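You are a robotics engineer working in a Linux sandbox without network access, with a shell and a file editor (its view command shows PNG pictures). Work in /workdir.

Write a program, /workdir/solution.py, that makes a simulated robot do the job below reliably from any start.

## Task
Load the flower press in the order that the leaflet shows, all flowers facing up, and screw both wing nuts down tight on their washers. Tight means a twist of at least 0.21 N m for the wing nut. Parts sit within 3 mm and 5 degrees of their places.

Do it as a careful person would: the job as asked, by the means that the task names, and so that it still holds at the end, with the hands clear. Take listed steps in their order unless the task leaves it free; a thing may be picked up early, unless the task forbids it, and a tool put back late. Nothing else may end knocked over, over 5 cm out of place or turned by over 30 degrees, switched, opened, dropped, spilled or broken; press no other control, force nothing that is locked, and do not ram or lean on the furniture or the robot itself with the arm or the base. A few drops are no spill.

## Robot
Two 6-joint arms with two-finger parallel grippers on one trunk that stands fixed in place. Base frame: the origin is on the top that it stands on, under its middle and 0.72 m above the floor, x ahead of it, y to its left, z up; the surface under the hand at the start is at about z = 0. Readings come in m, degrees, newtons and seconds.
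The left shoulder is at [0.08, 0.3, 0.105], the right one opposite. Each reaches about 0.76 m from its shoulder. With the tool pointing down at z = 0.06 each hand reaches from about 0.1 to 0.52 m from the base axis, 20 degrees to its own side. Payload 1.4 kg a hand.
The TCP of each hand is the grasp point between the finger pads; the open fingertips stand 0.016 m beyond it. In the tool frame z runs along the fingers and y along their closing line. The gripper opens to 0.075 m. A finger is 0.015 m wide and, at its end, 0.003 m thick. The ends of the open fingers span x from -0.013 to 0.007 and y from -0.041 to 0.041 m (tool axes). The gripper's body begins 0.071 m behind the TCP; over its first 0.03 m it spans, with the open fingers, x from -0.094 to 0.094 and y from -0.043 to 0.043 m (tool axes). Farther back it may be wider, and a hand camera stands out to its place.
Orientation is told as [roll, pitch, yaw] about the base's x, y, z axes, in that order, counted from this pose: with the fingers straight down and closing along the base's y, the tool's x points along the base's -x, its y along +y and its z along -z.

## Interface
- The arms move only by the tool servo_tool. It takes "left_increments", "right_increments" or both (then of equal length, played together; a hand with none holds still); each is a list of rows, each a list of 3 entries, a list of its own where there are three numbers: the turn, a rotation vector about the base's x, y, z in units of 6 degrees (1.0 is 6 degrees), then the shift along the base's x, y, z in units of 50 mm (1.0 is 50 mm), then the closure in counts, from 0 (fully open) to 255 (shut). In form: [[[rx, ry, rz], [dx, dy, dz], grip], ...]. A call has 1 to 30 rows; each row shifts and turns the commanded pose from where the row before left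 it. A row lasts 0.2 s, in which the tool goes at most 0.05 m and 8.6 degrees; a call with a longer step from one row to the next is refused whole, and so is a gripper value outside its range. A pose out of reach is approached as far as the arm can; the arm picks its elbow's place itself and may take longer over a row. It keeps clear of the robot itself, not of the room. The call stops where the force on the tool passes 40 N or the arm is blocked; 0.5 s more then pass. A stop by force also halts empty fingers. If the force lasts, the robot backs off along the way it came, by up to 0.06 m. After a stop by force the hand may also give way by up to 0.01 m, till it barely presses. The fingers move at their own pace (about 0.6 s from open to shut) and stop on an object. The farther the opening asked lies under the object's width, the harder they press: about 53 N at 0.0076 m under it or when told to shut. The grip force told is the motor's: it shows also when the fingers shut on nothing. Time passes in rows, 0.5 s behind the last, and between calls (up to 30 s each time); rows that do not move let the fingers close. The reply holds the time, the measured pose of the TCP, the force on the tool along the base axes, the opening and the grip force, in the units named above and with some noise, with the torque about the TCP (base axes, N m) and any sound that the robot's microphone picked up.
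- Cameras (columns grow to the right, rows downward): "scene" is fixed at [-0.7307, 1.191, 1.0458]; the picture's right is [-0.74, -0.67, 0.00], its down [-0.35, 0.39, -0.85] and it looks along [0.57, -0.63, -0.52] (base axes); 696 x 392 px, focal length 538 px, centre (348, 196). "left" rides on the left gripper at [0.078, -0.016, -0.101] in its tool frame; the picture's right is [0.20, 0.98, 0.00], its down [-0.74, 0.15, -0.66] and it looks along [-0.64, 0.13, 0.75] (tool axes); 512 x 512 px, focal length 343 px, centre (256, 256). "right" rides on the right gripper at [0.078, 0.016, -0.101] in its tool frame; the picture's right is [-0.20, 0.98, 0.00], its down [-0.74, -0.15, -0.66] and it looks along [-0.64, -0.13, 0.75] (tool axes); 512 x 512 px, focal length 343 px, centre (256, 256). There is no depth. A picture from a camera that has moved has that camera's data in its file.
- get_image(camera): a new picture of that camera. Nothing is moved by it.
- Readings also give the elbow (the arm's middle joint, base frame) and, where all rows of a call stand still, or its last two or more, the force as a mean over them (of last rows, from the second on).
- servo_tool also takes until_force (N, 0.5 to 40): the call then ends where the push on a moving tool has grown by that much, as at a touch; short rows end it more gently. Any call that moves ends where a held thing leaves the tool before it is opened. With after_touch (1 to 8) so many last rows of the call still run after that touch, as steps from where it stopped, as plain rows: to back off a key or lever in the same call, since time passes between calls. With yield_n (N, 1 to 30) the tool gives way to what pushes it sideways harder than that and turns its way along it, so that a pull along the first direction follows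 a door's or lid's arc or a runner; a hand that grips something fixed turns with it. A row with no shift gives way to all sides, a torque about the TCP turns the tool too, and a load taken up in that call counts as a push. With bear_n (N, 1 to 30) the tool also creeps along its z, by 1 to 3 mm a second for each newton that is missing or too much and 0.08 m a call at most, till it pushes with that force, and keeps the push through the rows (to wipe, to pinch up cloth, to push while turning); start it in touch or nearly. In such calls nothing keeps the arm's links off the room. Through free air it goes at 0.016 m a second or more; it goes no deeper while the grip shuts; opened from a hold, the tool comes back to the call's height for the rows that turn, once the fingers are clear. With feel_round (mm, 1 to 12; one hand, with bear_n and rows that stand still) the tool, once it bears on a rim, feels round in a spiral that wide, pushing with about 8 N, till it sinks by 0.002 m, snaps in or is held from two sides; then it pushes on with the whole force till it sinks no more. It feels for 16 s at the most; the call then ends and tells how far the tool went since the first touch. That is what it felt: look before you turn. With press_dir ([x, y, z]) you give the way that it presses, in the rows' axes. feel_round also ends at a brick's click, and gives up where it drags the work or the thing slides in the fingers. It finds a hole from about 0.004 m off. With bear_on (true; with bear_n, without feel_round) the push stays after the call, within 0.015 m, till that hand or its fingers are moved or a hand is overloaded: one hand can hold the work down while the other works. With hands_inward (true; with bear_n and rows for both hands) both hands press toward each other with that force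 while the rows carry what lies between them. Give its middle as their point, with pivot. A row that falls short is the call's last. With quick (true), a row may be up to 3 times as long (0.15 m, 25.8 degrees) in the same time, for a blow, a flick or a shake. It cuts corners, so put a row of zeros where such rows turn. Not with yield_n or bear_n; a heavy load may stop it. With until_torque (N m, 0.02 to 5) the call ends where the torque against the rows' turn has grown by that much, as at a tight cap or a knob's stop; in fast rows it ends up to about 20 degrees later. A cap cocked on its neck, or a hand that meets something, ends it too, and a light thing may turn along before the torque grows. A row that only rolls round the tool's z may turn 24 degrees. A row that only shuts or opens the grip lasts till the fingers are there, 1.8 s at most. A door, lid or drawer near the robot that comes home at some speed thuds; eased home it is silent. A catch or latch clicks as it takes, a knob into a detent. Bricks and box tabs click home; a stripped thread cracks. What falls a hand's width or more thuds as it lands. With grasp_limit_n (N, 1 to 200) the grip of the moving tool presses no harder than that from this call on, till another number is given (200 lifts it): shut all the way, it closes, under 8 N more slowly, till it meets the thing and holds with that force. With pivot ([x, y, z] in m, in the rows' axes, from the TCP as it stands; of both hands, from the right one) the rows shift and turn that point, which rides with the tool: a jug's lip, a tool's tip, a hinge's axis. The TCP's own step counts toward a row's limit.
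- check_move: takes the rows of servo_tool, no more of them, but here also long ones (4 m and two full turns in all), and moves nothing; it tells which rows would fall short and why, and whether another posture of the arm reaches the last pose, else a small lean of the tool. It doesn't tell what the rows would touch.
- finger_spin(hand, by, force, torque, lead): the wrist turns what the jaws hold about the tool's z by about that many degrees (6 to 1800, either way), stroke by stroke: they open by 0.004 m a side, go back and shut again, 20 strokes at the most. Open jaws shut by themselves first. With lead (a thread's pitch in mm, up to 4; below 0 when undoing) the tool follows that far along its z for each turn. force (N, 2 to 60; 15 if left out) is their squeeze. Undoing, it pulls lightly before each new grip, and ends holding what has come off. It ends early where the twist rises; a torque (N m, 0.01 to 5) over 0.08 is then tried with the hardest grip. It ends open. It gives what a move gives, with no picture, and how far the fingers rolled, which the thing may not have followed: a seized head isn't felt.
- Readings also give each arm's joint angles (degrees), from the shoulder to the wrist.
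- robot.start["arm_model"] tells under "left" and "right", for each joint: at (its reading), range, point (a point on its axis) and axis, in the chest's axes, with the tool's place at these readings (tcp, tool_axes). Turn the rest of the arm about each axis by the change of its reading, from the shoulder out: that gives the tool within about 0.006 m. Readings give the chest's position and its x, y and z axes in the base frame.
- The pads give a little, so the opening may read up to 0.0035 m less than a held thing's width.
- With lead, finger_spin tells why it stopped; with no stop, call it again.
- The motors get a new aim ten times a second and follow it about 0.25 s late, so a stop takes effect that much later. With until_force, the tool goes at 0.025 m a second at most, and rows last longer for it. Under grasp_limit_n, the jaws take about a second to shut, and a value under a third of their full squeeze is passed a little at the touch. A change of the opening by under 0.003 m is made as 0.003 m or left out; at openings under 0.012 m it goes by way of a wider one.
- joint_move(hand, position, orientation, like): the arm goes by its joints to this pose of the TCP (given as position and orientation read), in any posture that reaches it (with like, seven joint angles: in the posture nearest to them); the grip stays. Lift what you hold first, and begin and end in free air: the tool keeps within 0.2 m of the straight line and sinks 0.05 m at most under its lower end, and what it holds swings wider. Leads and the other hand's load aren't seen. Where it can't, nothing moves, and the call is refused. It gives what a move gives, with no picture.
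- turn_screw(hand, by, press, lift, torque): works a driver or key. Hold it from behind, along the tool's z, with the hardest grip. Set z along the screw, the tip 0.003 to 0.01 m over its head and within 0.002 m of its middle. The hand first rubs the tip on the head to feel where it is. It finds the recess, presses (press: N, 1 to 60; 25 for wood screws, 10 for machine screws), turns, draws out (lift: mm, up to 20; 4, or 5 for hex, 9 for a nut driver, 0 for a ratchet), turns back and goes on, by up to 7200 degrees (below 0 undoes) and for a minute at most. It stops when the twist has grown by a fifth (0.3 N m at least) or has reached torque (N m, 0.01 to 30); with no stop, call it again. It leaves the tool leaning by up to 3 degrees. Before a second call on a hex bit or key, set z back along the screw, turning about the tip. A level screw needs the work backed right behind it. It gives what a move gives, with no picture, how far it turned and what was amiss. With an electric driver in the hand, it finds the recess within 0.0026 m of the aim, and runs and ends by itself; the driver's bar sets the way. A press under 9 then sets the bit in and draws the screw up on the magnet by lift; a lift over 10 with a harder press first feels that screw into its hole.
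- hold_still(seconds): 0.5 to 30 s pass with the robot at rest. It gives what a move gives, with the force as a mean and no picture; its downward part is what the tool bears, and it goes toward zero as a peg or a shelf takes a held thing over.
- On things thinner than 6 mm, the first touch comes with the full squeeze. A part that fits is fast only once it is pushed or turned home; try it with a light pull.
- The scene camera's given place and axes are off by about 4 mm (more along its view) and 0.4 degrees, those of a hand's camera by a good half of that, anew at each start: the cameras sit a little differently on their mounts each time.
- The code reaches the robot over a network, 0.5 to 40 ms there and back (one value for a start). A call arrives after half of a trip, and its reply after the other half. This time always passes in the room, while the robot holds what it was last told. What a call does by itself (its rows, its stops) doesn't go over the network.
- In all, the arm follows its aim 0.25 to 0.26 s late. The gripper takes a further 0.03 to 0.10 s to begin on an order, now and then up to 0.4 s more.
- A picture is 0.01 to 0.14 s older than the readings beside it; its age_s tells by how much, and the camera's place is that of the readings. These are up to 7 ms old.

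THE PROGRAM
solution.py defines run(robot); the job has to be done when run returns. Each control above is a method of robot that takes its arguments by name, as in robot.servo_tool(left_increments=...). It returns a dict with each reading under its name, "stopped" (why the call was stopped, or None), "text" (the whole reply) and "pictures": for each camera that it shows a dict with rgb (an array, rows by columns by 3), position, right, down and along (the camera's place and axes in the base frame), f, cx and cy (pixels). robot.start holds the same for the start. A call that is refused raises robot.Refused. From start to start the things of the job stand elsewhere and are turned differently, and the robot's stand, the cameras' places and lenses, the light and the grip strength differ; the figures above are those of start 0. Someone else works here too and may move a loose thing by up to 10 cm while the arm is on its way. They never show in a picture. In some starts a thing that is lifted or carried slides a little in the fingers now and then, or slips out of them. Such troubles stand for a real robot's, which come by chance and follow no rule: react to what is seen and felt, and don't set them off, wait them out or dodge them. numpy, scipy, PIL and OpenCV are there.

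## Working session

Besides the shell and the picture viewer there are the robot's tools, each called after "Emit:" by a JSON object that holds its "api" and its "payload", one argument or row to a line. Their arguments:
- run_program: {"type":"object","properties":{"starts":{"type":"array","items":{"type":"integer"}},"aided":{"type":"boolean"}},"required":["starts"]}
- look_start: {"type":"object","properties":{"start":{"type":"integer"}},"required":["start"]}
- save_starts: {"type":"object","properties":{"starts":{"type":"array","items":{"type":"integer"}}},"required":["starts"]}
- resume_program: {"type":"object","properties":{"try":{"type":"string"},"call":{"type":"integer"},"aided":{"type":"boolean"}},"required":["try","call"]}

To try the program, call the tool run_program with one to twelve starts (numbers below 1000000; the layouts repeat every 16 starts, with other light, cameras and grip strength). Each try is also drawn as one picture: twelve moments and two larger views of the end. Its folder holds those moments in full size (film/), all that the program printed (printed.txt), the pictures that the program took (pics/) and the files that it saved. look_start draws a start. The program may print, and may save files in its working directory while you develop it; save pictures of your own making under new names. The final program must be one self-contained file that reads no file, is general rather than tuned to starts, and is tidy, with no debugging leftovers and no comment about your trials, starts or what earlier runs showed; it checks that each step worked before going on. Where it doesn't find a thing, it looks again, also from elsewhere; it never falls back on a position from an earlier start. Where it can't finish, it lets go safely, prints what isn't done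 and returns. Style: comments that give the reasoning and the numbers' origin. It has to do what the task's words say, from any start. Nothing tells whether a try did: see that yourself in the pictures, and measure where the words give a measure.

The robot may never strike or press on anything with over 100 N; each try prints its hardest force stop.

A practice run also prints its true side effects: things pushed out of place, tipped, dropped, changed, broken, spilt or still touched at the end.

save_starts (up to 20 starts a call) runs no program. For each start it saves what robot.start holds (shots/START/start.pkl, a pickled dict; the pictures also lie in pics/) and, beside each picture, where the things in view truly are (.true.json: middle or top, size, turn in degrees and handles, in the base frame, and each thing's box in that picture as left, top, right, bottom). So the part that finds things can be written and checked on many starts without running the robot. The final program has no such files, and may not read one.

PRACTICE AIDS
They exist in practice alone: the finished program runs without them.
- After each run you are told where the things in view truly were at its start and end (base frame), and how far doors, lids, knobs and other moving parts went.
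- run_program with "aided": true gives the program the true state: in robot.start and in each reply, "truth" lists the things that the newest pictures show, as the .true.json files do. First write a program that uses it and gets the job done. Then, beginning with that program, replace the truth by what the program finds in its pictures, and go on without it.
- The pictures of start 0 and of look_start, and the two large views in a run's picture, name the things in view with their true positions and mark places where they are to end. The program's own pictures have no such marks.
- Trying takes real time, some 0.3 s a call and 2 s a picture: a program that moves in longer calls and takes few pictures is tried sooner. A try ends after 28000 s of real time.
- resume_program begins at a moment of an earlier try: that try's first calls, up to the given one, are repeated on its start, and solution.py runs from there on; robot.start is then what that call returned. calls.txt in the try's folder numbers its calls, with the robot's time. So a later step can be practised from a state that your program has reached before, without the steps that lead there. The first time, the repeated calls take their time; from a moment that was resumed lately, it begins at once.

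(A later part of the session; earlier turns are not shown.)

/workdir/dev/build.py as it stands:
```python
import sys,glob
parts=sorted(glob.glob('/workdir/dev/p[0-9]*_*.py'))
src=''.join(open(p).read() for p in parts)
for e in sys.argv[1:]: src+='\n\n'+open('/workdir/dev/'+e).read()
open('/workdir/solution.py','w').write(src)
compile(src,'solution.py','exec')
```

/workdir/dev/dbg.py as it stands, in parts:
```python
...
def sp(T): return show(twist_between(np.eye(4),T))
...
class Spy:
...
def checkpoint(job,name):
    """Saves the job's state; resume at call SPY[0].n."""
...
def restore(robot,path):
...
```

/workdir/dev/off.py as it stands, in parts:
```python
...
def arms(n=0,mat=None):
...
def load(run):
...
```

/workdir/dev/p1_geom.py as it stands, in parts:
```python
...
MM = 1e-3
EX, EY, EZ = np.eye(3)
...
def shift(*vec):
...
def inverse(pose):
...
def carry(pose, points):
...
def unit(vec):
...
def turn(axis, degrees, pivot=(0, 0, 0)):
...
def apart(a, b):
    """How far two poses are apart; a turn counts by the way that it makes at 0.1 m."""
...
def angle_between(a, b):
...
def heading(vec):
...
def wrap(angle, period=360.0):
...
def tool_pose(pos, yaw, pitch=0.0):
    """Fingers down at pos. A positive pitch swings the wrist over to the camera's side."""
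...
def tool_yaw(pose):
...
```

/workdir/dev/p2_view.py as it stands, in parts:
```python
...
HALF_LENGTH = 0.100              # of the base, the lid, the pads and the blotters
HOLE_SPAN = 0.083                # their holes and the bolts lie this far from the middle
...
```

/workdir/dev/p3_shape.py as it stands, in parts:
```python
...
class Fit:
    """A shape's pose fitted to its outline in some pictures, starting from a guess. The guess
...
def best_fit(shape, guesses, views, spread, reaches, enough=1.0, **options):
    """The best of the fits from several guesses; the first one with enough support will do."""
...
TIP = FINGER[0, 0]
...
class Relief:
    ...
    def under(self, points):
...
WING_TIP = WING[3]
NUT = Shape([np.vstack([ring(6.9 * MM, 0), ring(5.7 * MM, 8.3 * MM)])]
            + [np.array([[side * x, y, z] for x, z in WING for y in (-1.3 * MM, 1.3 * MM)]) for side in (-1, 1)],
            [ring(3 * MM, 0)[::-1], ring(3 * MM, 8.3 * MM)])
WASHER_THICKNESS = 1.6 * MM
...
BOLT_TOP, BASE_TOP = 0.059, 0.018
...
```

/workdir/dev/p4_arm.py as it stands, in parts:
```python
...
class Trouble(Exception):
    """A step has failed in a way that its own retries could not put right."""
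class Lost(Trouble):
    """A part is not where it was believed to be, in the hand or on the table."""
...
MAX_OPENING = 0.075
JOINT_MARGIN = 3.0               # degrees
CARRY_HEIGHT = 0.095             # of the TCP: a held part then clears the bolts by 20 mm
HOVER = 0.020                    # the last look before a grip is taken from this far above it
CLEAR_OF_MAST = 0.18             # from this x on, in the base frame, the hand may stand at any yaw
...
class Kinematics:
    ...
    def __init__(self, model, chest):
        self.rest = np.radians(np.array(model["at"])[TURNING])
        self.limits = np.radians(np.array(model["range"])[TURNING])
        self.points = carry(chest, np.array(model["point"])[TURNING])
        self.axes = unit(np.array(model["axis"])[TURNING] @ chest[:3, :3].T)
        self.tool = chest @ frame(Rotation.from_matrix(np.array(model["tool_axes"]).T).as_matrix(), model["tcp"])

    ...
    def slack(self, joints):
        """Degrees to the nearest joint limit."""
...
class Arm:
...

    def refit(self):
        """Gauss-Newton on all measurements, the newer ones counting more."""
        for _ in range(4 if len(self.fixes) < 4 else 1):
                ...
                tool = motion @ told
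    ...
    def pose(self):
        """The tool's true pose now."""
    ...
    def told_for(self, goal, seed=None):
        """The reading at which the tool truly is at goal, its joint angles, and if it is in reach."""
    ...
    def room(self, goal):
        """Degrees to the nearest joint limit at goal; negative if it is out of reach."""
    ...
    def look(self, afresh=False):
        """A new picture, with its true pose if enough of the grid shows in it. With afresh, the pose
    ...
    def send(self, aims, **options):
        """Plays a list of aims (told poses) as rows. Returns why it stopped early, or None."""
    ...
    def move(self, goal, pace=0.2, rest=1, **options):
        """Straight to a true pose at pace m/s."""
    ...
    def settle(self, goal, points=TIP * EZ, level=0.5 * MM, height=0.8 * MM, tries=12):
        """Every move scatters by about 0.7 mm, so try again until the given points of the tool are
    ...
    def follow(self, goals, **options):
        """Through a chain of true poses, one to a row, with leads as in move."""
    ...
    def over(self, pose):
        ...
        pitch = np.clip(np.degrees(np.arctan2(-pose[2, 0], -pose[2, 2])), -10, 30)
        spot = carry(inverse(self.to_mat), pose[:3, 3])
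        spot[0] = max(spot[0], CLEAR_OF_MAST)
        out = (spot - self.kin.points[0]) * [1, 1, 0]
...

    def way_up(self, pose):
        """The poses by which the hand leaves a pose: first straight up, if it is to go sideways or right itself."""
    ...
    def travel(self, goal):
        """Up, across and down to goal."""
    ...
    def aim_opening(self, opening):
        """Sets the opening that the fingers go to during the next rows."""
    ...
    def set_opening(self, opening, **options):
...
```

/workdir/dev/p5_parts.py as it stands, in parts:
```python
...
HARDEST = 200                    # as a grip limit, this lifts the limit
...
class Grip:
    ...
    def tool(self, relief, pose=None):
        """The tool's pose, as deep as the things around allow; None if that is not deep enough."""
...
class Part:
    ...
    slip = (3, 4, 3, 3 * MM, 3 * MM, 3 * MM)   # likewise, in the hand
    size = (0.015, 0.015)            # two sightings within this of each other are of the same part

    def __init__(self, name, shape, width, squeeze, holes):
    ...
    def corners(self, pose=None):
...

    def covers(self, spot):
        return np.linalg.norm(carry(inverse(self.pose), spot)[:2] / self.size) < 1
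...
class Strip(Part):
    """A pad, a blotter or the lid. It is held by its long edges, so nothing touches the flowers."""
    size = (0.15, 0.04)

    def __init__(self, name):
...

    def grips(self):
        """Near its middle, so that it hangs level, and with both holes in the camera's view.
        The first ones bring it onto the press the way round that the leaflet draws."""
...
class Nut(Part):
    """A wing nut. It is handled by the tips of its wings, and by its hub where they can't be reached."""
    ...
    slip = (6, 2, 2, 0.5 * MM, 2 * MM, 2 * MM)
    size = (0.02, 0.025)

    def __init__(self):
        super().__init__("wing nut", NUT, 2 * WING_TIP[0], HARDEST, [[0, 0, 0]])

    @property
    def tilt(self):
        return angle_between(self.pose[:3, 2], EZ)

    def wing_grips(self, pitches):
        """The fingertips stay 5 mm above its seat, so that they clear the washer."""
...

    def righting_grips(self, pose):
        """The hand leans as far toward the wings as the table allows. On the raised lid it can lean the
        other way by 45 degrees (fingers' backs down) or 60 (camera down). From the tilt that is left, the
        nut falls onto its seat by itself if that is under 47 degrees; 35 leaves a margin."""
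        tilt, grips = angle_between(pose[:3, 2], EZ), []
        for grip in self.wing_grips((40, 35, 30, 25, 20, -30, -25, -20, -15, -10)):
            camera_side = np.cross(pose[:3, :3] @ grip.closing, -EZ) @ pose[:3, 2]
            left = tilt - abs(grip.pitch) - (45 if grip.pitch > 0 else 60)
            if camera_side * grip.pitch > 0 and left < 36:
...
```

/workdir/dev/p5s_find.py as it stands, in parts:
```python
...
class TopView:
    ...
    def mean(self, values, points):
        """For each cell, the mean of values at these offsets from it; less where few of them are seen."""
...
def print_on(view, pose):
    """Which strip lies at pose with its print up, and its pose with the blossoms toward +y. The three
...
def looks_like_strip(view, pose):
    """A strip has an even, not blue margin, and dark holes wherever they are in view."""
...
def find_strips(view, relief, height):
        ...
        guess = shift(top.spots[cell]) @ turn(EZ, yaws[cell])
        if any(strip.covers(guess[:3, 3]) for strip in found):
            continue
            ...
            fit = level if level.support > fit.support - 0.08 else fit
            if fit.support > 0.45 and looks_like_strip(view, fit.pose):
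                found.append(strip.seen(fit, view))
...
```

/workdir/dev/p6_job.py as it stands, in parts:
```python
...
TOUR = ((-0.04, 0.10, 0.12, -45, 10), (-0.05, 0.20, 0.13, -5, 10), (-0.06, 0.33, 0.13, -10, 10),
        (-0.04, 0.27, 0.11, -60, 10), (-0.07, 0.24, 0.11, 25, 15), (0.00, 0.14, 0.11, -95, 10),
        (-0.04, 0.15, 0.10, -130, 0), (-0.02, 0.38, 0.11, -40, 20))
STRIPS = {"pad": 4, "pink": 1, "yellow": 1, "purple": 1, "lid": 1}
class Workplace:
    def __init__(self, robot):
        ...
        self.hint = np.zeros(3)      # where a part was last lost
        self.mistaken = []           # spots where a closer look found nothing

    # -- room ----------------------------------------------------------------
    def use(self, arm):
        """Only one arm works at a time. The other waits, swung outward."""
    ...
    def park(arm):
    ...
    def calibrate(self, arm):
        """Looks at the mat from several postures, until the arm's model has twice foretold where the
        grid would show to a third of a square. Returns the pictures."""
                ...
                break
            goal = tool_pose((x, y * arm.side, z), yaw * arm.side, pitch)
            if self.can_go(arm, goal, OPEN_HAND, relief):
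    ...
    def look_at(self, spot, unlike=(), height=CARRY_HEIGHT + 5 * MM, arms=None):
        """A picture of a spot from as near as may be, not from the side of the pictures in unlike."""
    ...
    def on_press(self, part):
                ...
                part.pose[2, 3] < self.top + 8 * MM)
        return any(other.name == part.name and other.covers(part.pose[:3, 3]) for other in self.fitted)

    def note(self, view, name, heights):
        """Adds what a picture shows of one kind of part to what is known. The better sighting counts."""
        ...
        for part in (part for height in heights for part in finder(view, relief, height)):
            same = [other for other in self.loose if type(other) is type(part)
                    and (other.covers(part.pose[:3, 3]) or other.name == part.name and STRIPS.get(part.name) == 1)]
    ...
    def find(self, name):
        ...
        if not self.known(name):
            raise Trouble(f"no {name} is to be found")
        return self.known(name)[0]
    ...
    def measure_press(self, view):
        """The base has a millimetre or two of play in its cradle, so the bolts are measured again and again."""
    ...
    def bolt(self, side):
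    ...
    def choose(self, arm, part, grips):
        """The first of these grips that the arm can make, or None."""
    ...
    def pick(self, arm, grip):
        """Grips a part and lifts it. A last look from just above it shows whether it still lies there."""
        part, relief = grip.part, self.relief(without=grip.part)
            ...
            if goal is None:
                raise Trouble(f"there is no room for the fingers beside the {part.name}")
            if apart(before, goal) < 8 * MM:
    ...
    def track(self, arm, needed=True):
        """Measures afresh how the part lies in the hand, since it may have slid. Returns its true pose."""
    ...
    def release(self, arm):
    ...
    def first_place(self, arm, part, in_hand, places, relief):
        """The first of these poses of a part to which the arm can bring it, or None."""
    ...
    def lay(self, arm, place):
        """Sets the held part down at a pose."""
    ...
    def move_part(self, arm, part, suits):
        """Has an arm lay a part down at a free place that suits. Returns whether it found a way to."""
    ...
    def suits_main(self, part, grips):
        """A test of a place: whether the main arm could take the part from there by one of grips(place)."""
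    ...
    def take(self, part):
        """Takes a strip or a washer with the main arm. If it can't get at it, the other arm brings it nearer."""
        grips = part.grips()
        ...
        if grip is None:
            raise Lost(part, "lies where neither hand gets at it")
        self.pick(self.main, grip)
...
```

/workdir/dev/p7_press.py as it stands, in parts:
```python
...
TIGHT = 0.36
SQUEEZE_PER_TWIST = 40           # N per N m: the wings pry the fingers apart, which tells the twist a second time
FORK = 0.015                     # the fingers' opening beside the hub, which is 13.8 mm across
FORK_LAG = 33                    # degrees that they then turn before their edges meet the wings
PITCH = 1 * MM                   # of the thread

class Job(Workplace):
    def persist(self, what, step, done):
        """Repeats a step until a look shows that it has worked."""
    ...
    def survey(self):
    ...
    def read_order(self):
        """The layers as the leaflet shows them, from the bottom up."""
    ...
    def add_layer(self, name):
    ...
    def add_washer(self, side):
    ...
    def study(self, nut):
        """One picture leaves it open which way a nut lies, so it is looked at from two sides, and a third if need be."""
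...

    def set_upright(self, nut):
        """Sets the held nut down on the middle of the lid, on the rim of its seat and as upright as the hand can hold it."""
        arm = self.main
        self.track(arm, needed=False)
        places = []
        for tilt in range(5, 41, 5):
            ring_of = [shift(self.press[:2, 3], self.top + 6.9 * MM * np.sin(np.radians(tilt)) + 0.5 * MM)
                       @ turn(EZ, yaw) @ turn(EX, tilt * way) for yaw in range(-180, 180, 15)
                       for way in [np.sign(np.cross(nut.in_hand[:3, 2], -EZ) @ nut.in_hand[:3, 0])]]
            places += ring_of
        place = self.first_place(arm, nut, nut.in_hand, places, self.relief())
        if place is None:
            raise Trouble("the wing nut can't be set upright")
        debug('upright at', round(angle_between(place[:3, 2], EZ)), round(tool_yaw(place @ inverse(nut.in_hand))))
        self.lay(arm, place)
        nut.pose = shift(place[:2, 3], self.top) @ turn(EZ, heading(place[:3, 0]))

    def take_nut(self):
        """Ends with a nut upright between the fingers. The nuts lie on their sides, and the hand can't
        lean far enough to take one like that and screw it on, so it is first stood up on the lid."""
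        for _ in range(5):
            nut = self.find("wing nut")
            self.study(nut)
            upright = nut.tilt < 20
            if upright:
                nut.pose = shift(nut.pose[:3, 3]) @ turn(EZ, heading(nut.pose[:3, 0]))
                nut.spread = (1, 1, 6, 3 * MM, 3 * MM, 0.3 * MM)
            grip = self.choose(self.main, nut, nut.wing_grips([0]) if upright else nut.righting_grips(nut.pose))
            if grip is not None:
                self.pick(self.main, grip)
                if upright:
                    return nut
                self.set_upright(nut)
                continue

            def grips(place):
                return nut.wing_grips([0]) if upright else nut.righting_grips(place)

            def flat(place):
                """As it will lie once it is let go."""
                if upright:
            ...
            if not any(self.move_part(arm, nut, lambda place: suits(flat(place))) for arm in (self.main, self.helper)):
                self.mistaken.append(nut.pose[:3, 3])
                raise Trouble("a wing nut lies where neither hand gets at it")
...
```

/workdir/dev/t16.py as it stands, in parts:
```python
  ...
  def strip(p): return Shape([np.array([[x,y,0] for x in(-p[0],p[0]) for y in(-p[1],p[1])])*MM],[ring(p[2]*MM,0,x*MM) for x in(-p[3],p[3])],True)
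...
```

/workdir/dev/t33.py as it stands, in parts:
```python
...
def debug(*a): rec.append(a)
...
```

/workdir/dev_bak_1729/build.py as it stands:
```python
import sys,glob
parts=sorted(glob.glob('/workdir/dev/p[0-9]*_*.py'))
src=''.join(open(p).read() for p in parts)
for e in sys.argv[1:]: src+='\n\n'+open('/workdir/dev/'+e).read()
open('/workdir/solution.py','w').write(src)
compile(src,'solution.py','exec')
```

View /tmp/s.png

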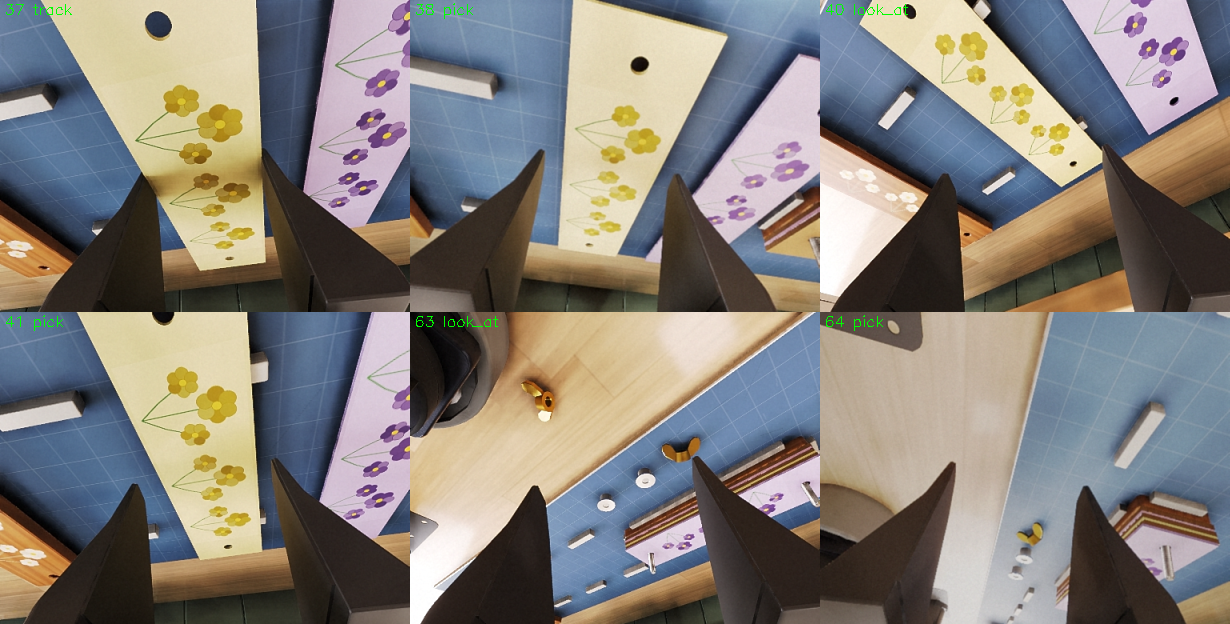

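```bash
cd /workdir/dev && cat > t40.py <<'E'
exec(open('off.py').read())
l,r=arms(0)
print(np.degrees(l.kin.limits).T)
for y in(-.145,-.227):
  for x in(-.02,-.038):
    for p in(0,15,28):
      for yaw in(0,):
        T=tool_pose((x,y,.028),yaw,p); _,j,ok=l.told_for(T); _,j2,ok2=l.told_for(shift(0,0,.02)@T)
        print(y,x,p,ok,np.degrees(j).round(),ok2,np.degrees(j2).round())
E
python3 t40.py; cd ../runs; for s in 108 109 110 98; do grep -B1 -A1 'grasp_limit_n' 027_start$s/replies.txt | grep -A1 grasp_limit | grep -o '_joint angles: [^]]*' | awk -F, '{printf "%s ",$4}'; echo; done
```

```text
[[-148.  -88.    2.  -88.    2. -118.]
 [ 173.  118.  175.   88.  178.  118.]]
-0.145 -0.02 0 True [59. 46. 62. 72. 89. 59.] True [59. 46. 58. 76. 89. 59.]
-0.145 -0.02 15 True [ 64.  38.  75.  60. 103.  63.] True [ 64.  37.  71.  65. 103.  63.]
-0.145 -0.02 28 True [ 68.  33.  84.  52. 115.  66.] True [ 68.  32.  80.  56. 115.  66.]
-0.145 -0.038 0 True [61. 44. 66. 70. 89. 61.] True [61. 43. 63. 74. 89. 61.]
-0.145 -0.038 15 True [ 66.  36.  78.  60. 103.  65.] True [ 66.  36.  74.  64. 103.  65.]
-0.145 -0.038 28 True [ 71.  32.  85.  52. 116.  68.] True [ 71.  31.  82.  56. 116.  68.]
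-0.227 -0.02 0 False [63. 65. 28. 87. 89. 63.] False [63. 65. 25. 90. 89. 63.]
-0.227 -0.02 15 True [ 68.  69.  16.  88. 103.  67.] False [ 68.  74.   3.  97. 103.  67.]
-0.227 -0.02 28 True [ 72.  55.  45.  70. 116.  70.] True [ 72.  56.  38.  75. 116.  70.]
-0.227 -0.038 0 False [65. 63. 31. 85. 89. 65.] False [65. 63. 28. 89. 89. 65.]
-0.227 -0.038 15 True [ 70.  62.  31.  81. 103.  69.] False [ 70.  67.  17.  90. 103.  69.]
-0.227 -0.038 28 True [ 74.  54.  48.  70. 116.  72.] True [ 74.  54.  42.  75. 116.  72.]
 136.3  106.8  126.2  84.8  111.3  122.3  90.9  50.8  140.1  133.3 
 133.2  41.6  137.8  70.7  142.6  141.4  71.3  135.8  128.6  133.2 
 134.6  44.4  138.9  139.9  43.5  137.9  71.7  130.4  139.1  43.5  103.0  89.0 
 137.1  34.8  142.4  141.7  30.3  136.7  44.9  141.0  75.1  132.9  140.5  73.7  103.2  88.8 
```

```bash
cd /workdir/dev && cat > ed.py <<'E'
def sub(f,a,b):
    s=open(f).read(); assert s.count(a)==1,(f,a[:60],s.count(a)); open(f,'w').write(s.replace(a,b))
def span(f,a,z,b):
    """replace from the start of a up to the start of z"""
    s=open(f).read(); assert s.count(a)==1,(f,a[:60],s.count(a)); i=s.index(a); j=s.index(z,i+len(a)) if z else len(s); open(f,'w').write(s[:i]+b+s[j:])
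E
python3 - <<'E'
exec(open('/workdir/dev/ed.py').read())
sub('p4_arm.py','''        self.points = carry(chest,''','''        self.limits[2, 0] = np.radians(32)   # with the elbow straighter than this, the hand wobbles
        self.points = carry(chest,''')
span('p4_arm.py','''        spot = carry(inverse(self.to_mat), pose[:3, 3])
''','    def way_up','''        lean, height = tool_pose(np.zeros(3), tool_yaw(pose), pitch), max(CARRY_HEIGHT, pose[2, 3])
        if self.load:
            height = max(height, BOLT_TOP + 0.016 - self.load.corners(lean @ self.load.in_hand)[:, 2].min())
        spot = carry(inverse(self.to_mat), pose[:3, 3])
        spot[0] = max(spot[0], CLEAR_OF_MAST)
        out = (spot - self.kin.points[0]) * [1, 1, 0]
        poses = [shift(carry(self.to_mat, spot - back * unit(out))[:2], height) @ lean
                 for back in np.arange(0, max(np.linalg.norm(out) - 0.3, MM), 0.03)]
        return next((over for over in poses if self.room(over) > JOINT_MARGIN), poses[0])

''')
# parts
span('p5_parts.py','    def covers(self, spot):','    def refit','''    def is_at(self, pose):
        """Whether something seen at this pose is this same part."""
        return np.linalg.norm(pose[:2, 3] - self.pose[:2, 3]) < 0.018

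    def underside(self, pose):
        return self.corners(pose)

    def resting(self, pose, relief, gap=0.0):
        """The pose raised or lowered till the part is gap above what lies under it."""
        points = self.underside(pose)
        return shift(0, 0, gap - (points[:, 2] - relief.under(points)).min()) @ pose

''')
sub('p5_parts.py','''    size = (0.015, 0.015)            # two sightings within this of each other are of the same part
''','')
sub('p5_parts.py','''    size = (0.15, 0.04)
''','''    FACE = np.array([[x, y, 0] for x in np.arange(-99, 100, 3) for y in np.arange(-26, 27, 4)
                     if np.hypot(abs(x) - HOLE_SPAN / MM, y) > 8]) * MM   # points all over it, except at the holes
''')
sub('p5_parts.py','''    size = (0.02, 0.025)
''','')
sub('p5_parts.py','''    def grips(self):
        """Near its middle''','''    def is_at(self, pose):
        seen = inverse(self.pose) @ pose
        return abs(seen[0, 3]) < 0.1 and abs(seen[1, 3]) < 0.025 and abs(seen[1, 0]) < 0.2

    def underside(self, pose):
        return carry(pose, self.FACE - self.thickness * EZ)

    def lies_on(self, pose):
        """Whether some of it is above a strip at that pose."""
        points = carry(inverse(pose) @ self.pose, self.FACE)
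        above = points[(np.abs(points[:, :2]) < [HALF_LENGTH, 0.028]).all(1), 2]
        return len(above) > 5 and above.mean() > 0

    def grips(self):
        """Near its middle''')
sub('p5s_find.py','if any(strip.covers(guess[:3, 3]) for strip in found):','if any(strip.is_at(guess) for strip in found):')
sub('p5s_find.py','''            if fit.support > 0.45 and looks_like_strip(view, fit.pose):''','''            afloat = fit.pose[2, 3] - strip.resting(fit.pose, relief)[2, 3] > 0.012
            if fit.support > 0.45 and not afloat and looks_like_strip(view, fit.pose):''')
# workplace
sub('p6_job.py','''        self.mistaken = []           # spots where a closer look found nothing
''','''        self.stray = None            # its name, until it has been looked for
        self.mistaken = []           # poses at which a closer look found nothing
''')
span('p6_job.py','''        """Looks at the mat from several postures, until''','''            goal = tool_pose((x, y * arm.side''','''        """Looks at the mat from each posture of the tour, and again until the arm's model has twice
        foretold where the grid would show to a third of a square. Returns the pictures."""
        views, foretold, relief = [], 0, self.relief()
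        self.use(arm)
        for count, (x, y, z, yaw, pitch) in enumerate(TOUR * 2):
            if foretold >= 2 and count >= len(TOUR):
                break
''')
sub('p6_job.py','other.name == part.name and other.covers(part.pose[:3, 3]) for other in self.fitted','other.name == part.name and other.is_at(part.pose) for other in self.fitted')
span('p6_job.py','''            same = [other for other in self.loose if type(other)''','''            debug('note\'''','''            same = [other for other in self.loose if other.name == part.name and (
                other.is_at(part.pose) or STRIPS.get(part.name) == 1) or type(other) is type(part) and apart(
                other.pose, part.pose) < 8 * MM]
''')
span('p6_job.py','    def known(self, name):','    def measure_press','''    def doubted(self, part):
        return sum(part.is_at(pose) for pose in self.mistaken)

    def known(self, name):
        """The loose parts of a name: the likeliest first, then those nearest to where one was last."""
        return sorted((part for part in self.loose if part.name == name), key=lambda part: (
            2 * self.doubted(part) + (part.support < 0.5), np.linalg.norm(part.pose[:2, 3] - self.hint[:2])))

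    def search(self, name, count):
        """Looks over the table until count parts of a name are known: outward from where a part was last,
        first the near spots, these again from another side, then likewise the far ones."""
        xs = (-0.03, -0.16) if name in STRIPS else (-0.11, -0.21, 0.04)
        spots = sorted(((x, y, 0.01) for x in xs for y in np.arange(-0.45, 0.46, 0.15)),
                       key=lambda spot: np.linalg.norm(spot - self.hint))
        near, far, earlier = [(*self.hint[:2], 0.01)] + spots[:4], spots[4:], {}
        for spot in near * 2 + far * 2:
            if sum(not self.doubted(part) for part in self.known(name)) >= count:
                break
            view = self.look_at(np.array(spot), earlier.get(spot, ()), 0.125 if name in STRIPS else 0.105)
            if view is not None:
                earlier[spot] = [view]
                # What fell near the press may lie on top of it.
                on_stack = np.linalg.norm(spot) < 0.2 and self.top > 0.025
                self.note(view, name, [0.014, self.top + 4 * MM] if on_stack else [0.014])

    def find(self, name):
        """A loose part of this name. One that has gone astray is looked for first: it may lie on others."""
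        stray, self.stray = self.stray, None
        if stray:
            self.search(stray, min(len(self.known(stray)) + 1, self.left[stray]))
        if stray != name:
            self.search(name, 1)
        if not self.known(name):
            raise Trouble(f"no {name} is to be found")
        return self.known(name)[0]

    def forget(self, part):
        self.loose = [other for other in self.loose if other is not part]
        self.hint = part.pose[:3, 3]

''')
sub('p6_job.py','isinstance(part, Nut) and part.covers(self.bolt(side)) for part','isinstance(part, Nut) and part.is_at(shift(self.bolt(side))) for part')
span('p6_job.py','    def pick(self, arm, grip):','''        arm.set_opening(0, grasp_limit_n''','''    def straddle(self, arm, grip):
        """Brings the open fingers down beside a part. Someone may move it meanwhile, so it is looked at
        from just above, and again when the fingers are down."""
        part, relief = grip.part, self.relief(without=grip.part)
        self.use(arm).aim_opening(grip.opening)
        goal = grip.tool(relief)
        for _ in range(5):
            arm.travel(shift(0, 0, HOVER) @ goal)
            view = arm.look()
            fit = part.refit([view])
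            debug('hover', part.name, sp(fit.pose), round(fit.support, 2))
            if fit.support < 0.4 or isinstance(part, Strip) and print_on(view, fit.pose)[0] not in (None, part.name):
                self.mistaken.append(part.pose)
                raise Lost(part, "is not where it was seen")
            part.pose, before = fit.pose, goal
            goal = grip.tool(relief)
            if goal is None:
                raise Trouble(f"there is no room for the fingers beside the {part.name}")
            if apart(before, goal) < 8 * MM:
                arm.move(goal, 0.05)
                arm.settle(goal, level=1.2 * MM, height=0.6 * MM, tries=5)
                down = Fit(part.shape, part.pose, [arm.look()], part.spread, part.reaches)
                debug('down', sp(inverse(part.pose) @ down.pose), round(down.support, 2), sp(inverse(goal) @ arm.pose))
                if down.support > 0.6 * fit.support and apart(shift(part.pose[:3, 3]), shift(down.pose[:3, 3])) < 4 * MM:
                    return
        raise Trouble(f"the fingers don't get beside the {part.name}")

    def pick(self, arm, grip):
        """Grips a part and lifts it."""
        part = grip.part
        self.straddle(arm, grip)
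''')
sub('p6_job.py','''        debug('closed', sp(inverse(goal) @ arm.pose), arm.opening, arm.squeeze)''','''        debug('closed', arm.opening, arm.squeeze)''')
span('p6_job.py','    def take(self, part):','    def recover','''    def clear_away(self, strip):
        """Moves a strip that is in the way to an empty rack."""
        if not any(self.move_part(arm, strip, lambda place: True) for arm in (self.main, self.helper)):
            raise Lost(strip, "is in the way, and neither hand gets at it")

    def take(self, part):
        """Takes a strip or a washer with the main arm. If it can't get at it, the other arm brings it nearer."""
        for other in [other for other in self.loose if isinstance(other, Strip) and other is not part]:
            if other.lies_on(part.pose) or other.lies_on(self.press):
                self.clear_away(other)
        grips = part.grips()
        usual = grips[:len(grips) // 2]
        grip = self.choose(self.main, part, usual)
        if grip is None:
            suits = self.suits_main(part, lambda place: usual)
            if not self.move_part(self.helper, part, suits):
                # The only racks that both arms reach may be taken by strips that are needed later.
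                nearest = sorted((other for other in self.loose if isinstance(other, Strip)
                                  and other.pose[1, 3] * self.main.side < 0), key=lambda other: abs(other.pose[1, 3]))
                if nearest and nearest[0] is not part and self.move_part(
                        self.main, nearest[0], lambda place: place[1, 3] * self.main.side > 0):
                    self.move_part(self.helper, part, suits)
            grip = self.choose(self.main, part, part.grips())
        if grip is None:
            raise Lost(part, "lies where neither hand gets at it")
        self.pick(self.main, grip)

''')
sub('p6_job.py','''            self.forget(trouble.part)
''','''            self.forget(trouble.part)
            self.stray = trouble.part.name
''')
sub('p7_press.py','''                debug('DONE', what''','''                self.stray = None
                debug('DONE', what''')
sub('p7_press.py','''            self.mistaken.append(spot)
''','''            self.mistaken.append(shift(spot))
''')
sub('p7_press.py','self.mistaken.append(nut.pose[:3, 3])','self.mistaken.append(nut.pose)')
E
grep -n "covers" p*.py; grep -n "#15[0-9]\]\|#13[0-9]\]" ../runs/027_start109/debug.txt | head -20
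```

```text
75:[31 #131] grip right yellow True 15 0 [ -22.44 -309.28   29.07] 32
76:[31 #132] grip left purple True 15 0 [ -20.81 -146.05   28.11] 19
77:[31 #133] move to [  0.   0.   0.   0. 145.  18.]
78:[32 #136] hover purple [   0.19   -0.21   -0.06   -0.18 -145.06   17.  ] 0.82
82:[34 #155] grip right yellow True 15 0 [ -22.44 -309.28   29.07] 32
83:[34 #155] RECOVER the yellow lies where neither hand gets at it
84:[35 #157] placed yellow [ 0.06  0.3  -0.03 -1.69 -1.06 -1.36] 0.62 pad
```

```bash
cd /workdir/dev && python3 - <<'E'
exec(open('/workdir/dev/ed.py').read())
sub('p6_job.py','''            suits = self.suits_main(part, lambda place: usual)
            if not self.move_part(self.helper, part, suits):''','''            if not self.move_part(self.helper, part, self.suits_main(part, lambda place: usual)):''')
sub('p6_job.py','''                    self.move_part(self.helper, part, suits)
''','''                    self.move_part(self.helper, part, self.suits_main(part, lambda place: usual))
''')
sub('p6_job.py','return sum(part.is_at(pose) for pose in self.mistaken)','return sum(np.linalg.norm(part.pose[:2, 3] - pose[:2, 3]) < 0.012 for pose in self.mistaken)')
sub('p5_parts.py','''        super().__init__("wing nut", NUT, 2 * WING_TIP[0], HARDEST, [[0, 0, 0]])
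''','''        super().__init__("wing nut", NUT, 2 * WING_TIP[0], HARDEST, [[0, 0, 0]])
        self.free_twists = []        # what the wrist felt while the nut still ran freely on its bolt
        self.tight = False
''')
sub('p5_parts.py','''    def wing_grips(self, pitches):''','''    @property
    def wings(self):
        return heading(self.pose[:3, 0])

    def wing_grips(self, pitches):''')
span('p7_press.py','    def set_upright(self, nut):',None,'''    def set_upright(self, nut):
        """Sets the held nut down on the middle of the lid, on the rim of its seat and as nearly
        upright as the hand can hold it there."""
        def tipped(tilt, yaw):
            rim = 6.9 * MM * abs(np.sin(np.radians(tilt)))
            return shift(self.press[:2, 3], self.top + rim + 0.5 * MM) @ turn(EZ, yaw) @ turn(EX, tilt)

        arm = self.main
        self.track(arm, needed=False)
        way = min((1, -1), key=lambda way: (tipped(30 * way, 0) @ inverse(nut.in_hand))[2, 2])
        yaws = sorted(range(-180, 180, 15), key=lambda yaw: abs(wrap(yaw - heading((arm.pose @ nut.in_hand)[:3, 0]))))
        place = self.first_place(arm, nut, nut.in_hand, [tipped(tilt * way, yaw) for tilt in range(15, 41, 5)
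                                                         for yaw in yaws], self.relief())
        if place is None:
            raise Trouble("the wing nut can't be set upright")
        debug('upright at', round(angle_between(place[:3, 2], EZ)), round(tool_yaw(place @ inverse(nut.in_hand))))
        self.lay(arm, place)
        nut.pose = shift(place[:2, 3], self.top) @ turn(EZ, nut.wings)

    def bring_nut_nearer(self, nut):
        """Has either arm move a nut to a place from which the main arm can take it by the wings."""
        def as_it_falls(place):
            lying = shift(carry(place, 8 * MM * EZ)) @ turn(EZ, heading(np.cross(EZ, place[:3, 2])))
            return nut.resting(lying @ turn(EX, Nut.TILTS[0]) @ shift(0, 0, -8 * MM), relief)

        relief, suits = self.relief(loose=False), self.suits_main(nut, nut.useful_grips)
        if not any(self.move_part(arm, nut, lambda place: suits(place if nut.tilt < 20 else as_it_falls(place)))
                   for arm in (self.main, self.helper)):
            self.mistaken.append(nut.pose)
            raise Lost(nut, "lies where neither hand gets at it")

    def take_nut(self):
        """Ends with a nut upright between the fingers. The nuts lie on their sides, and the hand can't
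        lean far enough to take one like that and screw it on, so it is first stood up on the lid."""
        for _ in range(5):
            nut = self.find("wing nut")
            self.study(nut)
            upright = nut.tilt < 20
            if upright:
                nut.pose = nut.resting(shift(nut.pose[:3, 3]) @ turn(EZ, nut.wings), self.relief(loose=False))
            nut.spread = (1, 1, 6, 3 * MM, 3 * MM, 0.3 * MM) if upright else Nut.spread
            grip = self.choose(self.main, nut, nut.useful_grips(nut.pose))
            if grip is None:
                self.bring_nut_nearer(nut)
                continue
            self.pick(self.main, grip)
            if upright:
                return nut
            self.set_upright(nut)
        raise Trouble("the wing nut does not come to stand upright")

    def fork(self, side, height, yaw):
        """The hand over a nut whose seat is at height, with the fingers' edges equally far from the bolt."""
        return tool_pose([*self.bolt(side)[:2], height + 5.5 * MM + TIP], yaw) @ shift(3.3 * MM, 0, 0)

    def stroke_start(self, side):
        """The yaw from which the wrist can make a whole stroke, with the camera on the robot's side."""
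        def possible(start):
            return all(self.main.room(self.fork(side, height, start - back)) > JOINT_MARGIN + 2
                       for back in (0, STROKE / 2, STROKE + 12) for height in (CARRY_HEIGHT - 0.02, self.top))

        start = next(filter(possible, sorted(range(0, 210, 3), key=lambda start: abs(start - STROKE / 2))), None)
        if start is None:
            raise Trouble("the wrist has too little room at the bolt")
        return start

    def stroke(self, poses, start, degrees, **options):
        """Turns clockwise through poses(yaw), 7.4 degrees a row after a gentle first one."""
        turns = np.linspace(min(3.5, degrees / 3), degrees, max(int(np.ceil((degrees - 3.5) / 7.4)) + 1, 3))
        return self.main.follow([poses(start - turned) for turned in [*turns, degrees]], **options)

    def seen_on_bolt(self, side, nut):
        """Whether the nut shows squarely on the bolt. With its axis known, one picture tells its height."""
        views, spread = [self.main.look()], (0, 0, 8, 0.2 * MM, 0.2 * MM, MM)
        best = None
        if nut.pose is not None:
            guesses = [shift(self.bolt(side)[:2], nut.pose[2, 3] + up * MM) @ turn(EZ, nut.wings + by)
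                       for up in (0, -1, 1) for by in (0, -8, 8)]
            best = best_fit(NUT, guesses, views, spread, (4, 2.5, 1.5), 0.55)
        if best is None or best.support < 0.45:
            guesses = [shift(self.bolt(side)[:2], height) @ turn(EZ, wings) for wings in range(0, 180, 12)
                       for height in np.linspace(self.top + WASHER_THICKNESS, BOLT_TOP, 4)]
            best = best_fit(NUT, guesses, views, spread, (4, 2.5, 1.5), 0.6)
        debug('on bolt', round(best.pose[2, 3] * 1e3, 1), round(heading(best.pose[:3, 0])), round(best.support, 2), 'expected', nut.pose is not None and (round(nut.pose[2, 3] * 1e3, 1), round(nut.wings)))
        if best.support > 0.42:
            nut.pose = best.pose
        return best.support > 0.42

    def start_thread(self, side, start):
        """Sets an upright nut on a bolt's tip and gives it half a turn under a light push."""
        def at(height, yaw=start):
            wings = heading((tool_pose(np.zeros(3), yaw) @ nut.in_hand)[:3, 0])
            return shift(self.bolt(side)[:2], BOLT_TOP + height) @ turn(EZ, wings) @ inverse(nut.in_hand)

        arm, nut = self.main, self.take_nut()
        # Brass shows poorly against the lid's wood, so its place in the hand is measured over the mat.
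        arm.travel(tool_pose((0, 0.16 * arm.side, CARRY_HEIGHT), start))
        self.track(arm)
        arm.travel(at(0.012))
        self.measure_press(arm.look())
        miss = arm.settle(at(1.5 * MM), carry(nut.in_hand, nut.holes), 0.5 * MM, MM)
        # It sinks 1.5 mm onto the tapered tip. The arm is soft: aiming 4 mm lower pushes with about 10 N.
        for height in (-1.5 * MM, -4 * MM):
            arm.move(at(height), 0.02)
        debug('on tip', round(miss, 1), (carry(arm.pose @ nut.in_hand, np.zeros(3)) - self.bolt(side)) * 1e3, arm.force)
        self.stroke(lambda yaw: at(-5.5 * MM, yaw), start, 180)
        debug('turned', (carry(arm.pose @ nut.in_hand, np.zeros(3)) - self.bolt(side)) * 1e3, arm.force, arm.torque)
        arm.move(arm.pose, 0.02)
        nut.pose, arm.load = arm.pose @ nut.in_hand, None
        arm.set_opening(MAX_OPENING)
        return nut

    def twist(self):
        """What the wrist's motors feel about the upright, in N m, friction included."""
        self.main.send([self.main.aim] * 2)
        return self.main.torque[2]

    def fork_stroke(self, side, nut, start):
        """Gripping the wing tips, the fingers slip at 0.3 N m. So they straddle the hub like a fork and
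        push the wings round with their edges, for half a turn or until the twist has risen to TIGHT."""
        def poses(yaw):
            return self.fork(side, max(nut.pose[2, 3] - PITCH / 4, self.top + WASHER_THICKNESS), yaw)

        def first_yaw():
            # Closing 15 degrees short of the wings, the fingers can't press on a nut that is already tight.
            return min(start, start + 8 - (start + 8 - (nut.wings - FORK_LAG + 15)) % 180)

        arm, end = self.main, start - STROKE
        arm.aim_opening(MAX_OPENING)
        arm.travel(poses(first_yaw()))
        if not self.seen_on_bolt(side, nut):
            raise Lost(nut, "is not on its bolt")
        if abs(wrap(first_yaw() - tool_yaw(arm.pose))) > 20:
            return
        yaw = first = first_yaw()
        arm.settle(poses(first), [[0, side * 0.01, TIP] for side in (-1, 1)], level=0.9 * MM, tries=4)
        arm.set_opening(FORK, grasp_limit_n=HARDEST)
        if arm.opening < FORK + 3 * MM:
            stopped = self.stroke(poses, first, first - end, until_torque=0.15)
            felt, yaw = [self.twist()], first + wrap(tool_yaw(arm.pose) - first + 100) - 100
            debug('stroke', round(first), round(yaw), stopped, arm.torque, arm.squeeze, arm.opening, arm.force)
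            seated = stopped or arm.squeeze > 0.08 * SQUEEZE_PER_TWIST
            nut.free_twists += [] if seated else felt
            while seated:
                by_wrist = np.mean(felt[-2:]) - np.median(nut.free_twists or [0.11])
                debug('  twist', round(yaw), round(by_wrist, 2), arm.squeeze, arm.opening, (arm.pose[:3, 3] - poses(yaw)[:3, 3]) * 1e3)
                nut.tight = (by_wrist + arm.squeeze / SQUEEZE_PER_TWIST) / 2 > TIGHT
                if nut.tight or yaw < end - 8 or arm.opening > FORK + 4.5 * MM:
                    break
                self.stroke(poses, yaw, 4)
                felt, yaw = felt + [self.twist()], yaw - 4
        turned = max(wrap(nut.wings - FORK_LAG - first + 15, 180) - 15 + first - yaw, 0)
        nut.pose = nut.pose @ shift(0, 0, -PITCH * turned / 360) @ turn(EZ, -turned)
        arm.set_opening(MAX_OPENING)

    def screw_down(self, side, nut, start):
        """It has 5 mm of thread to go: ten strokes, and two or three to tighten."""
        for _ in range(20):
            self.fork_stroke(side, nut, start)
            if nut.tight:
                return
        raise Trouble("the wing nut does not come tight")

    def add_nut(self, side):
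        def step():
            nonlocal nut
            self.use(self.main).aim_opening(MAX_OPENING)
            self.main.travel(self.fork(side, BOLT_TOP + 0.01, start))
            if not self.seen_on_bolt(side, nut):
                nut = self.start_thread(side, start)
            self.screw_down(side, nut, start)

        nut, start = Nut(), self.stroke_start(side)
        debug('start', start)
        self.hint = np.array([-0.11, 0, 0])
        self.persist("screwing a wing nut on", step, lambda: nut.tight)
        self.fitted.append(nut)
        self.left["wing nut"] -= 1
        return nut
''')
sub('p7_press.py','''PITCH = 1 * MM ''','''STROKE = 195                     # degrees: half a turn of the nut, and a run-up
PITCH = 1 * MM ''')
sub('p5_parts.py','''    def righting_grips(self, pose):
        """The hand leans''','''    def useful_grips(self, pose):
        """The grips by which it can be screwed on, or else stood up, from this pose.
        For that, the hand leans''')
sub('p5_parts.py','''        tilt, grips = angle_between(pose[:3, 2], EZ), []
''','''        tilt, grips = angle_between(pose[:3, 2], EZ), []
        if tilt < 20:
            return self.wing_grips([0])
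''')
E
cat > e17.py <<'E'
def run(robot):
    import glob,re,os
    robot=Spy(robot)
    start=int(re.search(r'start(\d+)',os.getcwd()).group(1)) if re.search(r'start(\d+)',os.getcwd()) else None
    print(os.getcwd(),start)
E
cat e14.py
```

```text
def run(robot):
    robot=Spy(robot); job=restore(robot,'/workdir/runs/023_start8/ck_near.pkl'); L,R=job.arms; nut=job.nut
    bolt=carry(job.press,[-HOLE_SPAN,0,0]); seat=job.seat
    tr=lambda:[(t['centre'],t['yaw'],t.get('tilt')) for t in things(robot,'nut') if t['centre'][2]>.03]
    L.load=None; L.set_opening(.045); wings=tool_yaw(L.pose)-90
    fork=lambda yaw: tool_pose([bolt[0],bolt[1],seat+4*MM+TIP],yaw)@shift(3.3*MM,0,0)
    yaw=wings-25
    for rep in range(4):
        L.move(fork(yaw)); L.look(); L.settle(fork(yaw),level=.8*MM,tries=3); L.set_opening(.015); debug('closed',L.opening,L.squeeze)
        while yaw>-135:
            step=15 if rep==0 or (rep==1 and yaw>-50) else 4
            st=L.follow([fork(b) for b in yaw-step*np.array([1/3,2/3,1,1])]); yaw-=step
            L.send([L.aim]*2); v=L.look()
            debug('step',round(yaw),st,round(tool_yaw(v.tool),1),'lag',round(tool_yaw(L.told)-tool_yaw(L.aim),2),L.force,L.torque,L.squeeze,L.opening,(v.tool[:3,3]-fork(yaw)[:3,3])*1e3,tr(),[x for x in L.reply['text'].split('\n') if 'sound' in x or 'crack' in x])
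            if abs(L.torque[2])>1.5 or L.opening>.026 or st: L.set_opening(.05); L.rise(); L.look(); return
        L.set_opening(.045); yaw+=180
    L.set_opening(.05); L.rise(); L.look()
```

```bash
cd /workdir/dev && cat >> p7_press.py <<'E'

    def prove_nut(self, side, nut):
        """Drawing the second nut down may have eased the first, so it is tried once more."""
        nut.tight = False
        self.persist("tightening a wing nut again", lambda: self.screw_down(side, nut, self.stroke_start(side)),
                     lambda: nut.tight)

    def work(self):
        self.survey()
        order = self.read_order()
        checkpoint(self, 'read')
        for name in order:
            self.add_layer(name)
        checkpoint(self, 'lid')
        for side in (1, -1):
            self.add_washer(side)
        checkpoint(self, 'washers')
        self.nuts()

    def nuts(self):
        first = self.add_nut(1)
        checkpoint(self, 'nut')
        self.add_nut(-1)
        self.prove_nut(1, first)

    def withdraw(self):
        """Leaves both hands empty, raised and away from the press."""
        for arm in sorted(self.arms, key=lambda arm: arm is not self.active):
            try:
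                if arm.load:
                    # With no free place for it, it is let go just above what lies under it.
                    arm.move(arm.load.resting(arm.pose @ arm.load.in_hand, self.relief(), 2 * MM)
                             @ inverse(arm.load.in_hand), 0.05)
                    self.release(arm)
                self.park(arm)
            except Trouble as trouble:
                print(f"The {arm.hand} arm stays where it is: {trouble}.")


def run(robot):
    job = None
    try:
        job = Job(robot)
        job.work()
        print("The press is loaded as the leaflet shows, and both wing nuts are tight.")
    except Trouble as trouble:
        print(f"Not finished: {trouble}.")
        if job:
            print("Still to be fitted:", ", ".join(f"{count} x {name}" for name, count in job.left.items() if count))
    if job:
        job.withdraw()
E
cat >> dbg.py <<'E'
def restore_any(robot,name):
    import glob
    for p in sorted(glob.glob('/workdir/runs/*/ck_%s.pkl'%name),reverse=True):
        try: job=restore(robot,p)
        except Exception as e: continue
        a=job.active
        if np.abs(np.array(a.reply[a.hand+'_position'])-robot.start[a.hand+'_position']).max()<.0004 and abs(a.reply['time_s']-robot.start['time_s'])<3:
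            debug('restored',p); fresh=Job.__new__(Job)
            for k,v in dict(stray=None).items():
                if not hasattr(job,k): setattr(job,k,v)
            for a in job.arms: a.kin.limits[2,0]=np.radians(32)
            return job
    raise SystemExit('no checkpoint')
E
cat > full.py <<'E'
REAL_RUN=run
def run(robot): REAL_RUN(Spy(robot))
E
cat > e17.py <<'E'
def run(robot):
    robot=Spy(robot); job=restore_any(robot,'washers')
    try: job.nuts()
    except Trouble as e: print('TROUBLE',e); debug('TROUBLE',e)
    job.withdraw()
E
python3 build.py dbg.py e17.py; grep checkpoint ../runs/027_*/debug.txt
```

```text
../runs/027_start108/debug.txt:[14 #49] checkpoint read 49
../runs/027_start108/debug.txt:[56 #256] checkpoint lid 256
../runs/027_start108/debug.txt:[67 #302] checkpoint washers 302
../runs/027_start109/debug.txt:[14 #47] checkpoint read 47
../runs/027_start110/debug.txt:[13 #44] checkpoint read 44
../runs/027_start110/debug.txt:[67 #311] checkpoint lid 311
../runs/027_start110/debug.txt:[78 #364] checkpoint washers 364
../runs/027_start98/debug.txt:[16 #53] checkpoint read 53
../runs/027_start98/debug.txt:[97 #499] checkpoint lid 499
../runs/027_start98/debug.txt:[110 #568] checkpoint washers 568
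```

Emit:
{"api": "resume_program", "payload": {
  "try": "027_start110",
  "call": 364
}}

```text
start 110: the program ran to its end; ended at 414 s after 1 calls; force stops 0; side effects: none; picture: runs/028_start110/film.png
truly, at the start (base frame, m): corrugated card pad middle [0.275, 0.195, 0.017], turned 0.0 degrees; flower blotter middle [0.275, -0.177, 0.016], turned 0.0 degrees; corrugated card pad middle [0.275, 0.277, 0.017], turned 0.0 degrees; flower blotter middle [0.275, -0.259, 0.016], turned 0.0 degrees; corrugated card pad middle [0.275, 0.359, 0.017], turned 0.0 degrees; flower blotter middle [0.275, -0.095, 0.016], turned 0.0 degrees; corrugated card pad middle [0.275, 0.441, 0.017], turned 0.0 degrees; flower press lid middle [0.275, -0.34, 0.02], turned 0.0 degrees; wing nut middle [0.213, 0.103, 0.011], turned -68.0 degrees; wing nut middle [0.144, 0.09, 0.006], turned 32.0 degrees; flower press base middle [0.275, 0.05, 0.033], turned -90.0 degrees; project board middle [0.275, 0.05, 0.008], turned -90.0 degrees; leaflet middle [0.518, 0.072, 0.273], turned -91.0 degrees; project board middle [0.085, 0.338, -0.156], turned -90.0 degrees; yellow t-shirt middle [0.14, 0.64, 0.032], its own corners (two of the hem, then the upper outer ends) [[0.144, 0.561, 0.001], [0.141, 0.633, 0.001], [0.244, 0.679, 0.001], [0.065, 0.579, 0.001]], the middle of its top edge [0.165, 0.734, 0.002], 21% lying open; gift tag rack middle [0.715, -0.26, 0.147], turned 90.0 degrees
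truly, at the end (base frame, m): corrugated card pad middle [0.276, 0.05, 0.02], turned -90.0 degrees; flower blotter middle [0.276, 0.05, 0.023], turned -90.0 degrees; corrugated card pad middle [0.276, 0.05, 0.026], turned -90.0 degrees; flower blotter middle [0.276, 0.05, 0.029], turned -90.0 degrees; corrugated card pad middle [0.276, 0.049, 0.032], turned -90.0 degrees; flower blotter middle [0.276, 0.05, 0.034], turned -90.0 degrees; corrugated card pad middle [0.274, 0.049, 0.037], turned -90.0 degrees; flower press lid middle [0.276, 0.049, 0.044], turned -90.0 degrees; washer middle [0.275, -0.033, 0.05], turned -90.0 degrees; washer middle [0.275, 0.132, 0.05], turned -90.0 degrees; wing nut middle [0.213, 0.103, 0.011], turned -68.0 degrees; wing nut middle [0.144, 0.09, 0.006], turned 32.0 degrees; yellow t-shirt middle [0.14, 0.64, 0.032], its own corners (two of the hem, then the upper outer ends) [[0.144, 0.561, 0.001], [0.141, 0.633, 0.001], [0.244, 0.679, 0.001], [0.065, 0.579, 0.001]], the middle of its top edge [0.165, 0.734, 0.002], 21% lying open; project board middle [0.085, 0.338, -0.156], turned -90.0 degrees
TROUBLE the wrist has too little room at the bolt
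```

```bash
cd /workdir/dev && cat > t41.py <<'E'
exec(open('off.py').read())
for m in(.05,.25):
  l,r=arms(0,shift(.275,m,0))
  for y in(-.083,.083):
    for z in(.073,.095):
      out=[]
      for yaw in range(-200,150,10):
        T=tool_pose((0,y,z),yaw); _,j,ok=l.told_for(T); out.append((yaw,round(l.kin.slack(j)) if ok else None))
      good=[y_ for y_,s in out if s is not None and s>3]
      T=tool_pose((0,y,z),-30); print(m,y,z,good[:1],good[-1:],len(good),np.degrees(l.told_for(T)[1]).round())
E
python3 t41.py
```

```text
0.05 -0.083 0.073 [-170] [60] 24 [54. 38. 65. 77. 89. 24.]
0.05 -0.083 0.095 [-170] [60] 24 [54. 39. 60. 82. 89. 24.]
0.05 0.083 0.073 [-160] [80] 25 [ 37.  11. 105.  65.  89.   7.]
0.05 0.083 0.095 [-160] [80] 25 [ 37.  10. 101.  70.  89.   7.]
0.25 -0.083 0.073 [-150] [90] 25 [ 31.   7. 109.  64.  90.   1.]
0.25 -0.083 0.095 [-150] [90] 25 [ 31.   6. 105.  69.  90.   1.]
0.25 0.083 0.073 [-110] [130] 25 [ -3.  -2. 119.  64.  90. -33.]
0.25 0.083 0.095 [-110] [130] 25 [ -3.  -3. 115.  69.  90. -33.]
```

```bash
cd /workdir/dev && cat >> off.py <<'E'
def job_from(path,robot=None):
    class U(pickle.Unpickler):
        def persistent_load(s,k): return robot if k=='robot' else globals()[k[2:]]
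        def find_class(s,m,n): return globals()[n] if n in globals() and m not in('numpy','builtins') and not m.startswith('numpy') else super().find_class(m,n)
    return U(open(path,'rb')).load()[1]
E
cat > t42.py <<'E'
exec(open('off.py').read())
for p in sorted(glob.glob('/workdir/runs/02[67]*/ck_read.pkl')):
    j=job_from(p); l,r=j.arms
    T=tool_pose((0,-.083,.08),-30)
    print(p[-25:],np.degrees(l.told_for(T)[1]).round(),np.degrees(r.told_for(T)[1]).round(), np.degrees(r.told_for(tool_pose((0,0,.08),30))[1]).round())
E
python3 t42.py
```

```text
/026_start108/ck_read.pkl [ 31.   8. 106.  68.  90.  -0.] [60. 58. 30. 91. 87. 91.] [65. 68. 14. 90. 87. 37.]
/026_start109/ck_read.pkl [53. 43. 57. 86. 91. 24.] [46. 16. 96. 63. 88. 76.] [57. 39. 61. 75. 88. 28.]
/026_start110/ck_read.pkl [53. 40. 61. 82. 89. 25.] [43. 19. 92. 70. 88. 74.] [55. 43. 55. 83. 88. 25.]
s/026_start98/ck_read.pkl [56. 37. 65. 75. 88. 21.] [45. 17. 94. 66. 91. 76.] [57. 41. 58. 79. 91. 28.]
/027_start108/ck_read.pkl [ 31.   8. 106.  68.  90.  -0.] [60. 58. 30. 91. 87. 91.] [65. 68. 14. 90. 87. 37.]
/027_start109/ck_read.pkl [53. 43. 57. 86. 91. 24.] [46. 15. 97. 63. 88. 76.] [57. 39. 61. 74. 88. 28.]
/027_start110/ck_read.pkl [53. 40. 61. 82. 89. 25.] [43. 19. 92. 70. 88. 74.] [55. 43. 55. 83. 88. 25.]
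s/027_start98/ck_read.pkl [56. 37. 65. 75. 88. 21.] [45. 17. 94. 66. 91. 76.] [57. 41. 58. 79. 91. 28.]
```

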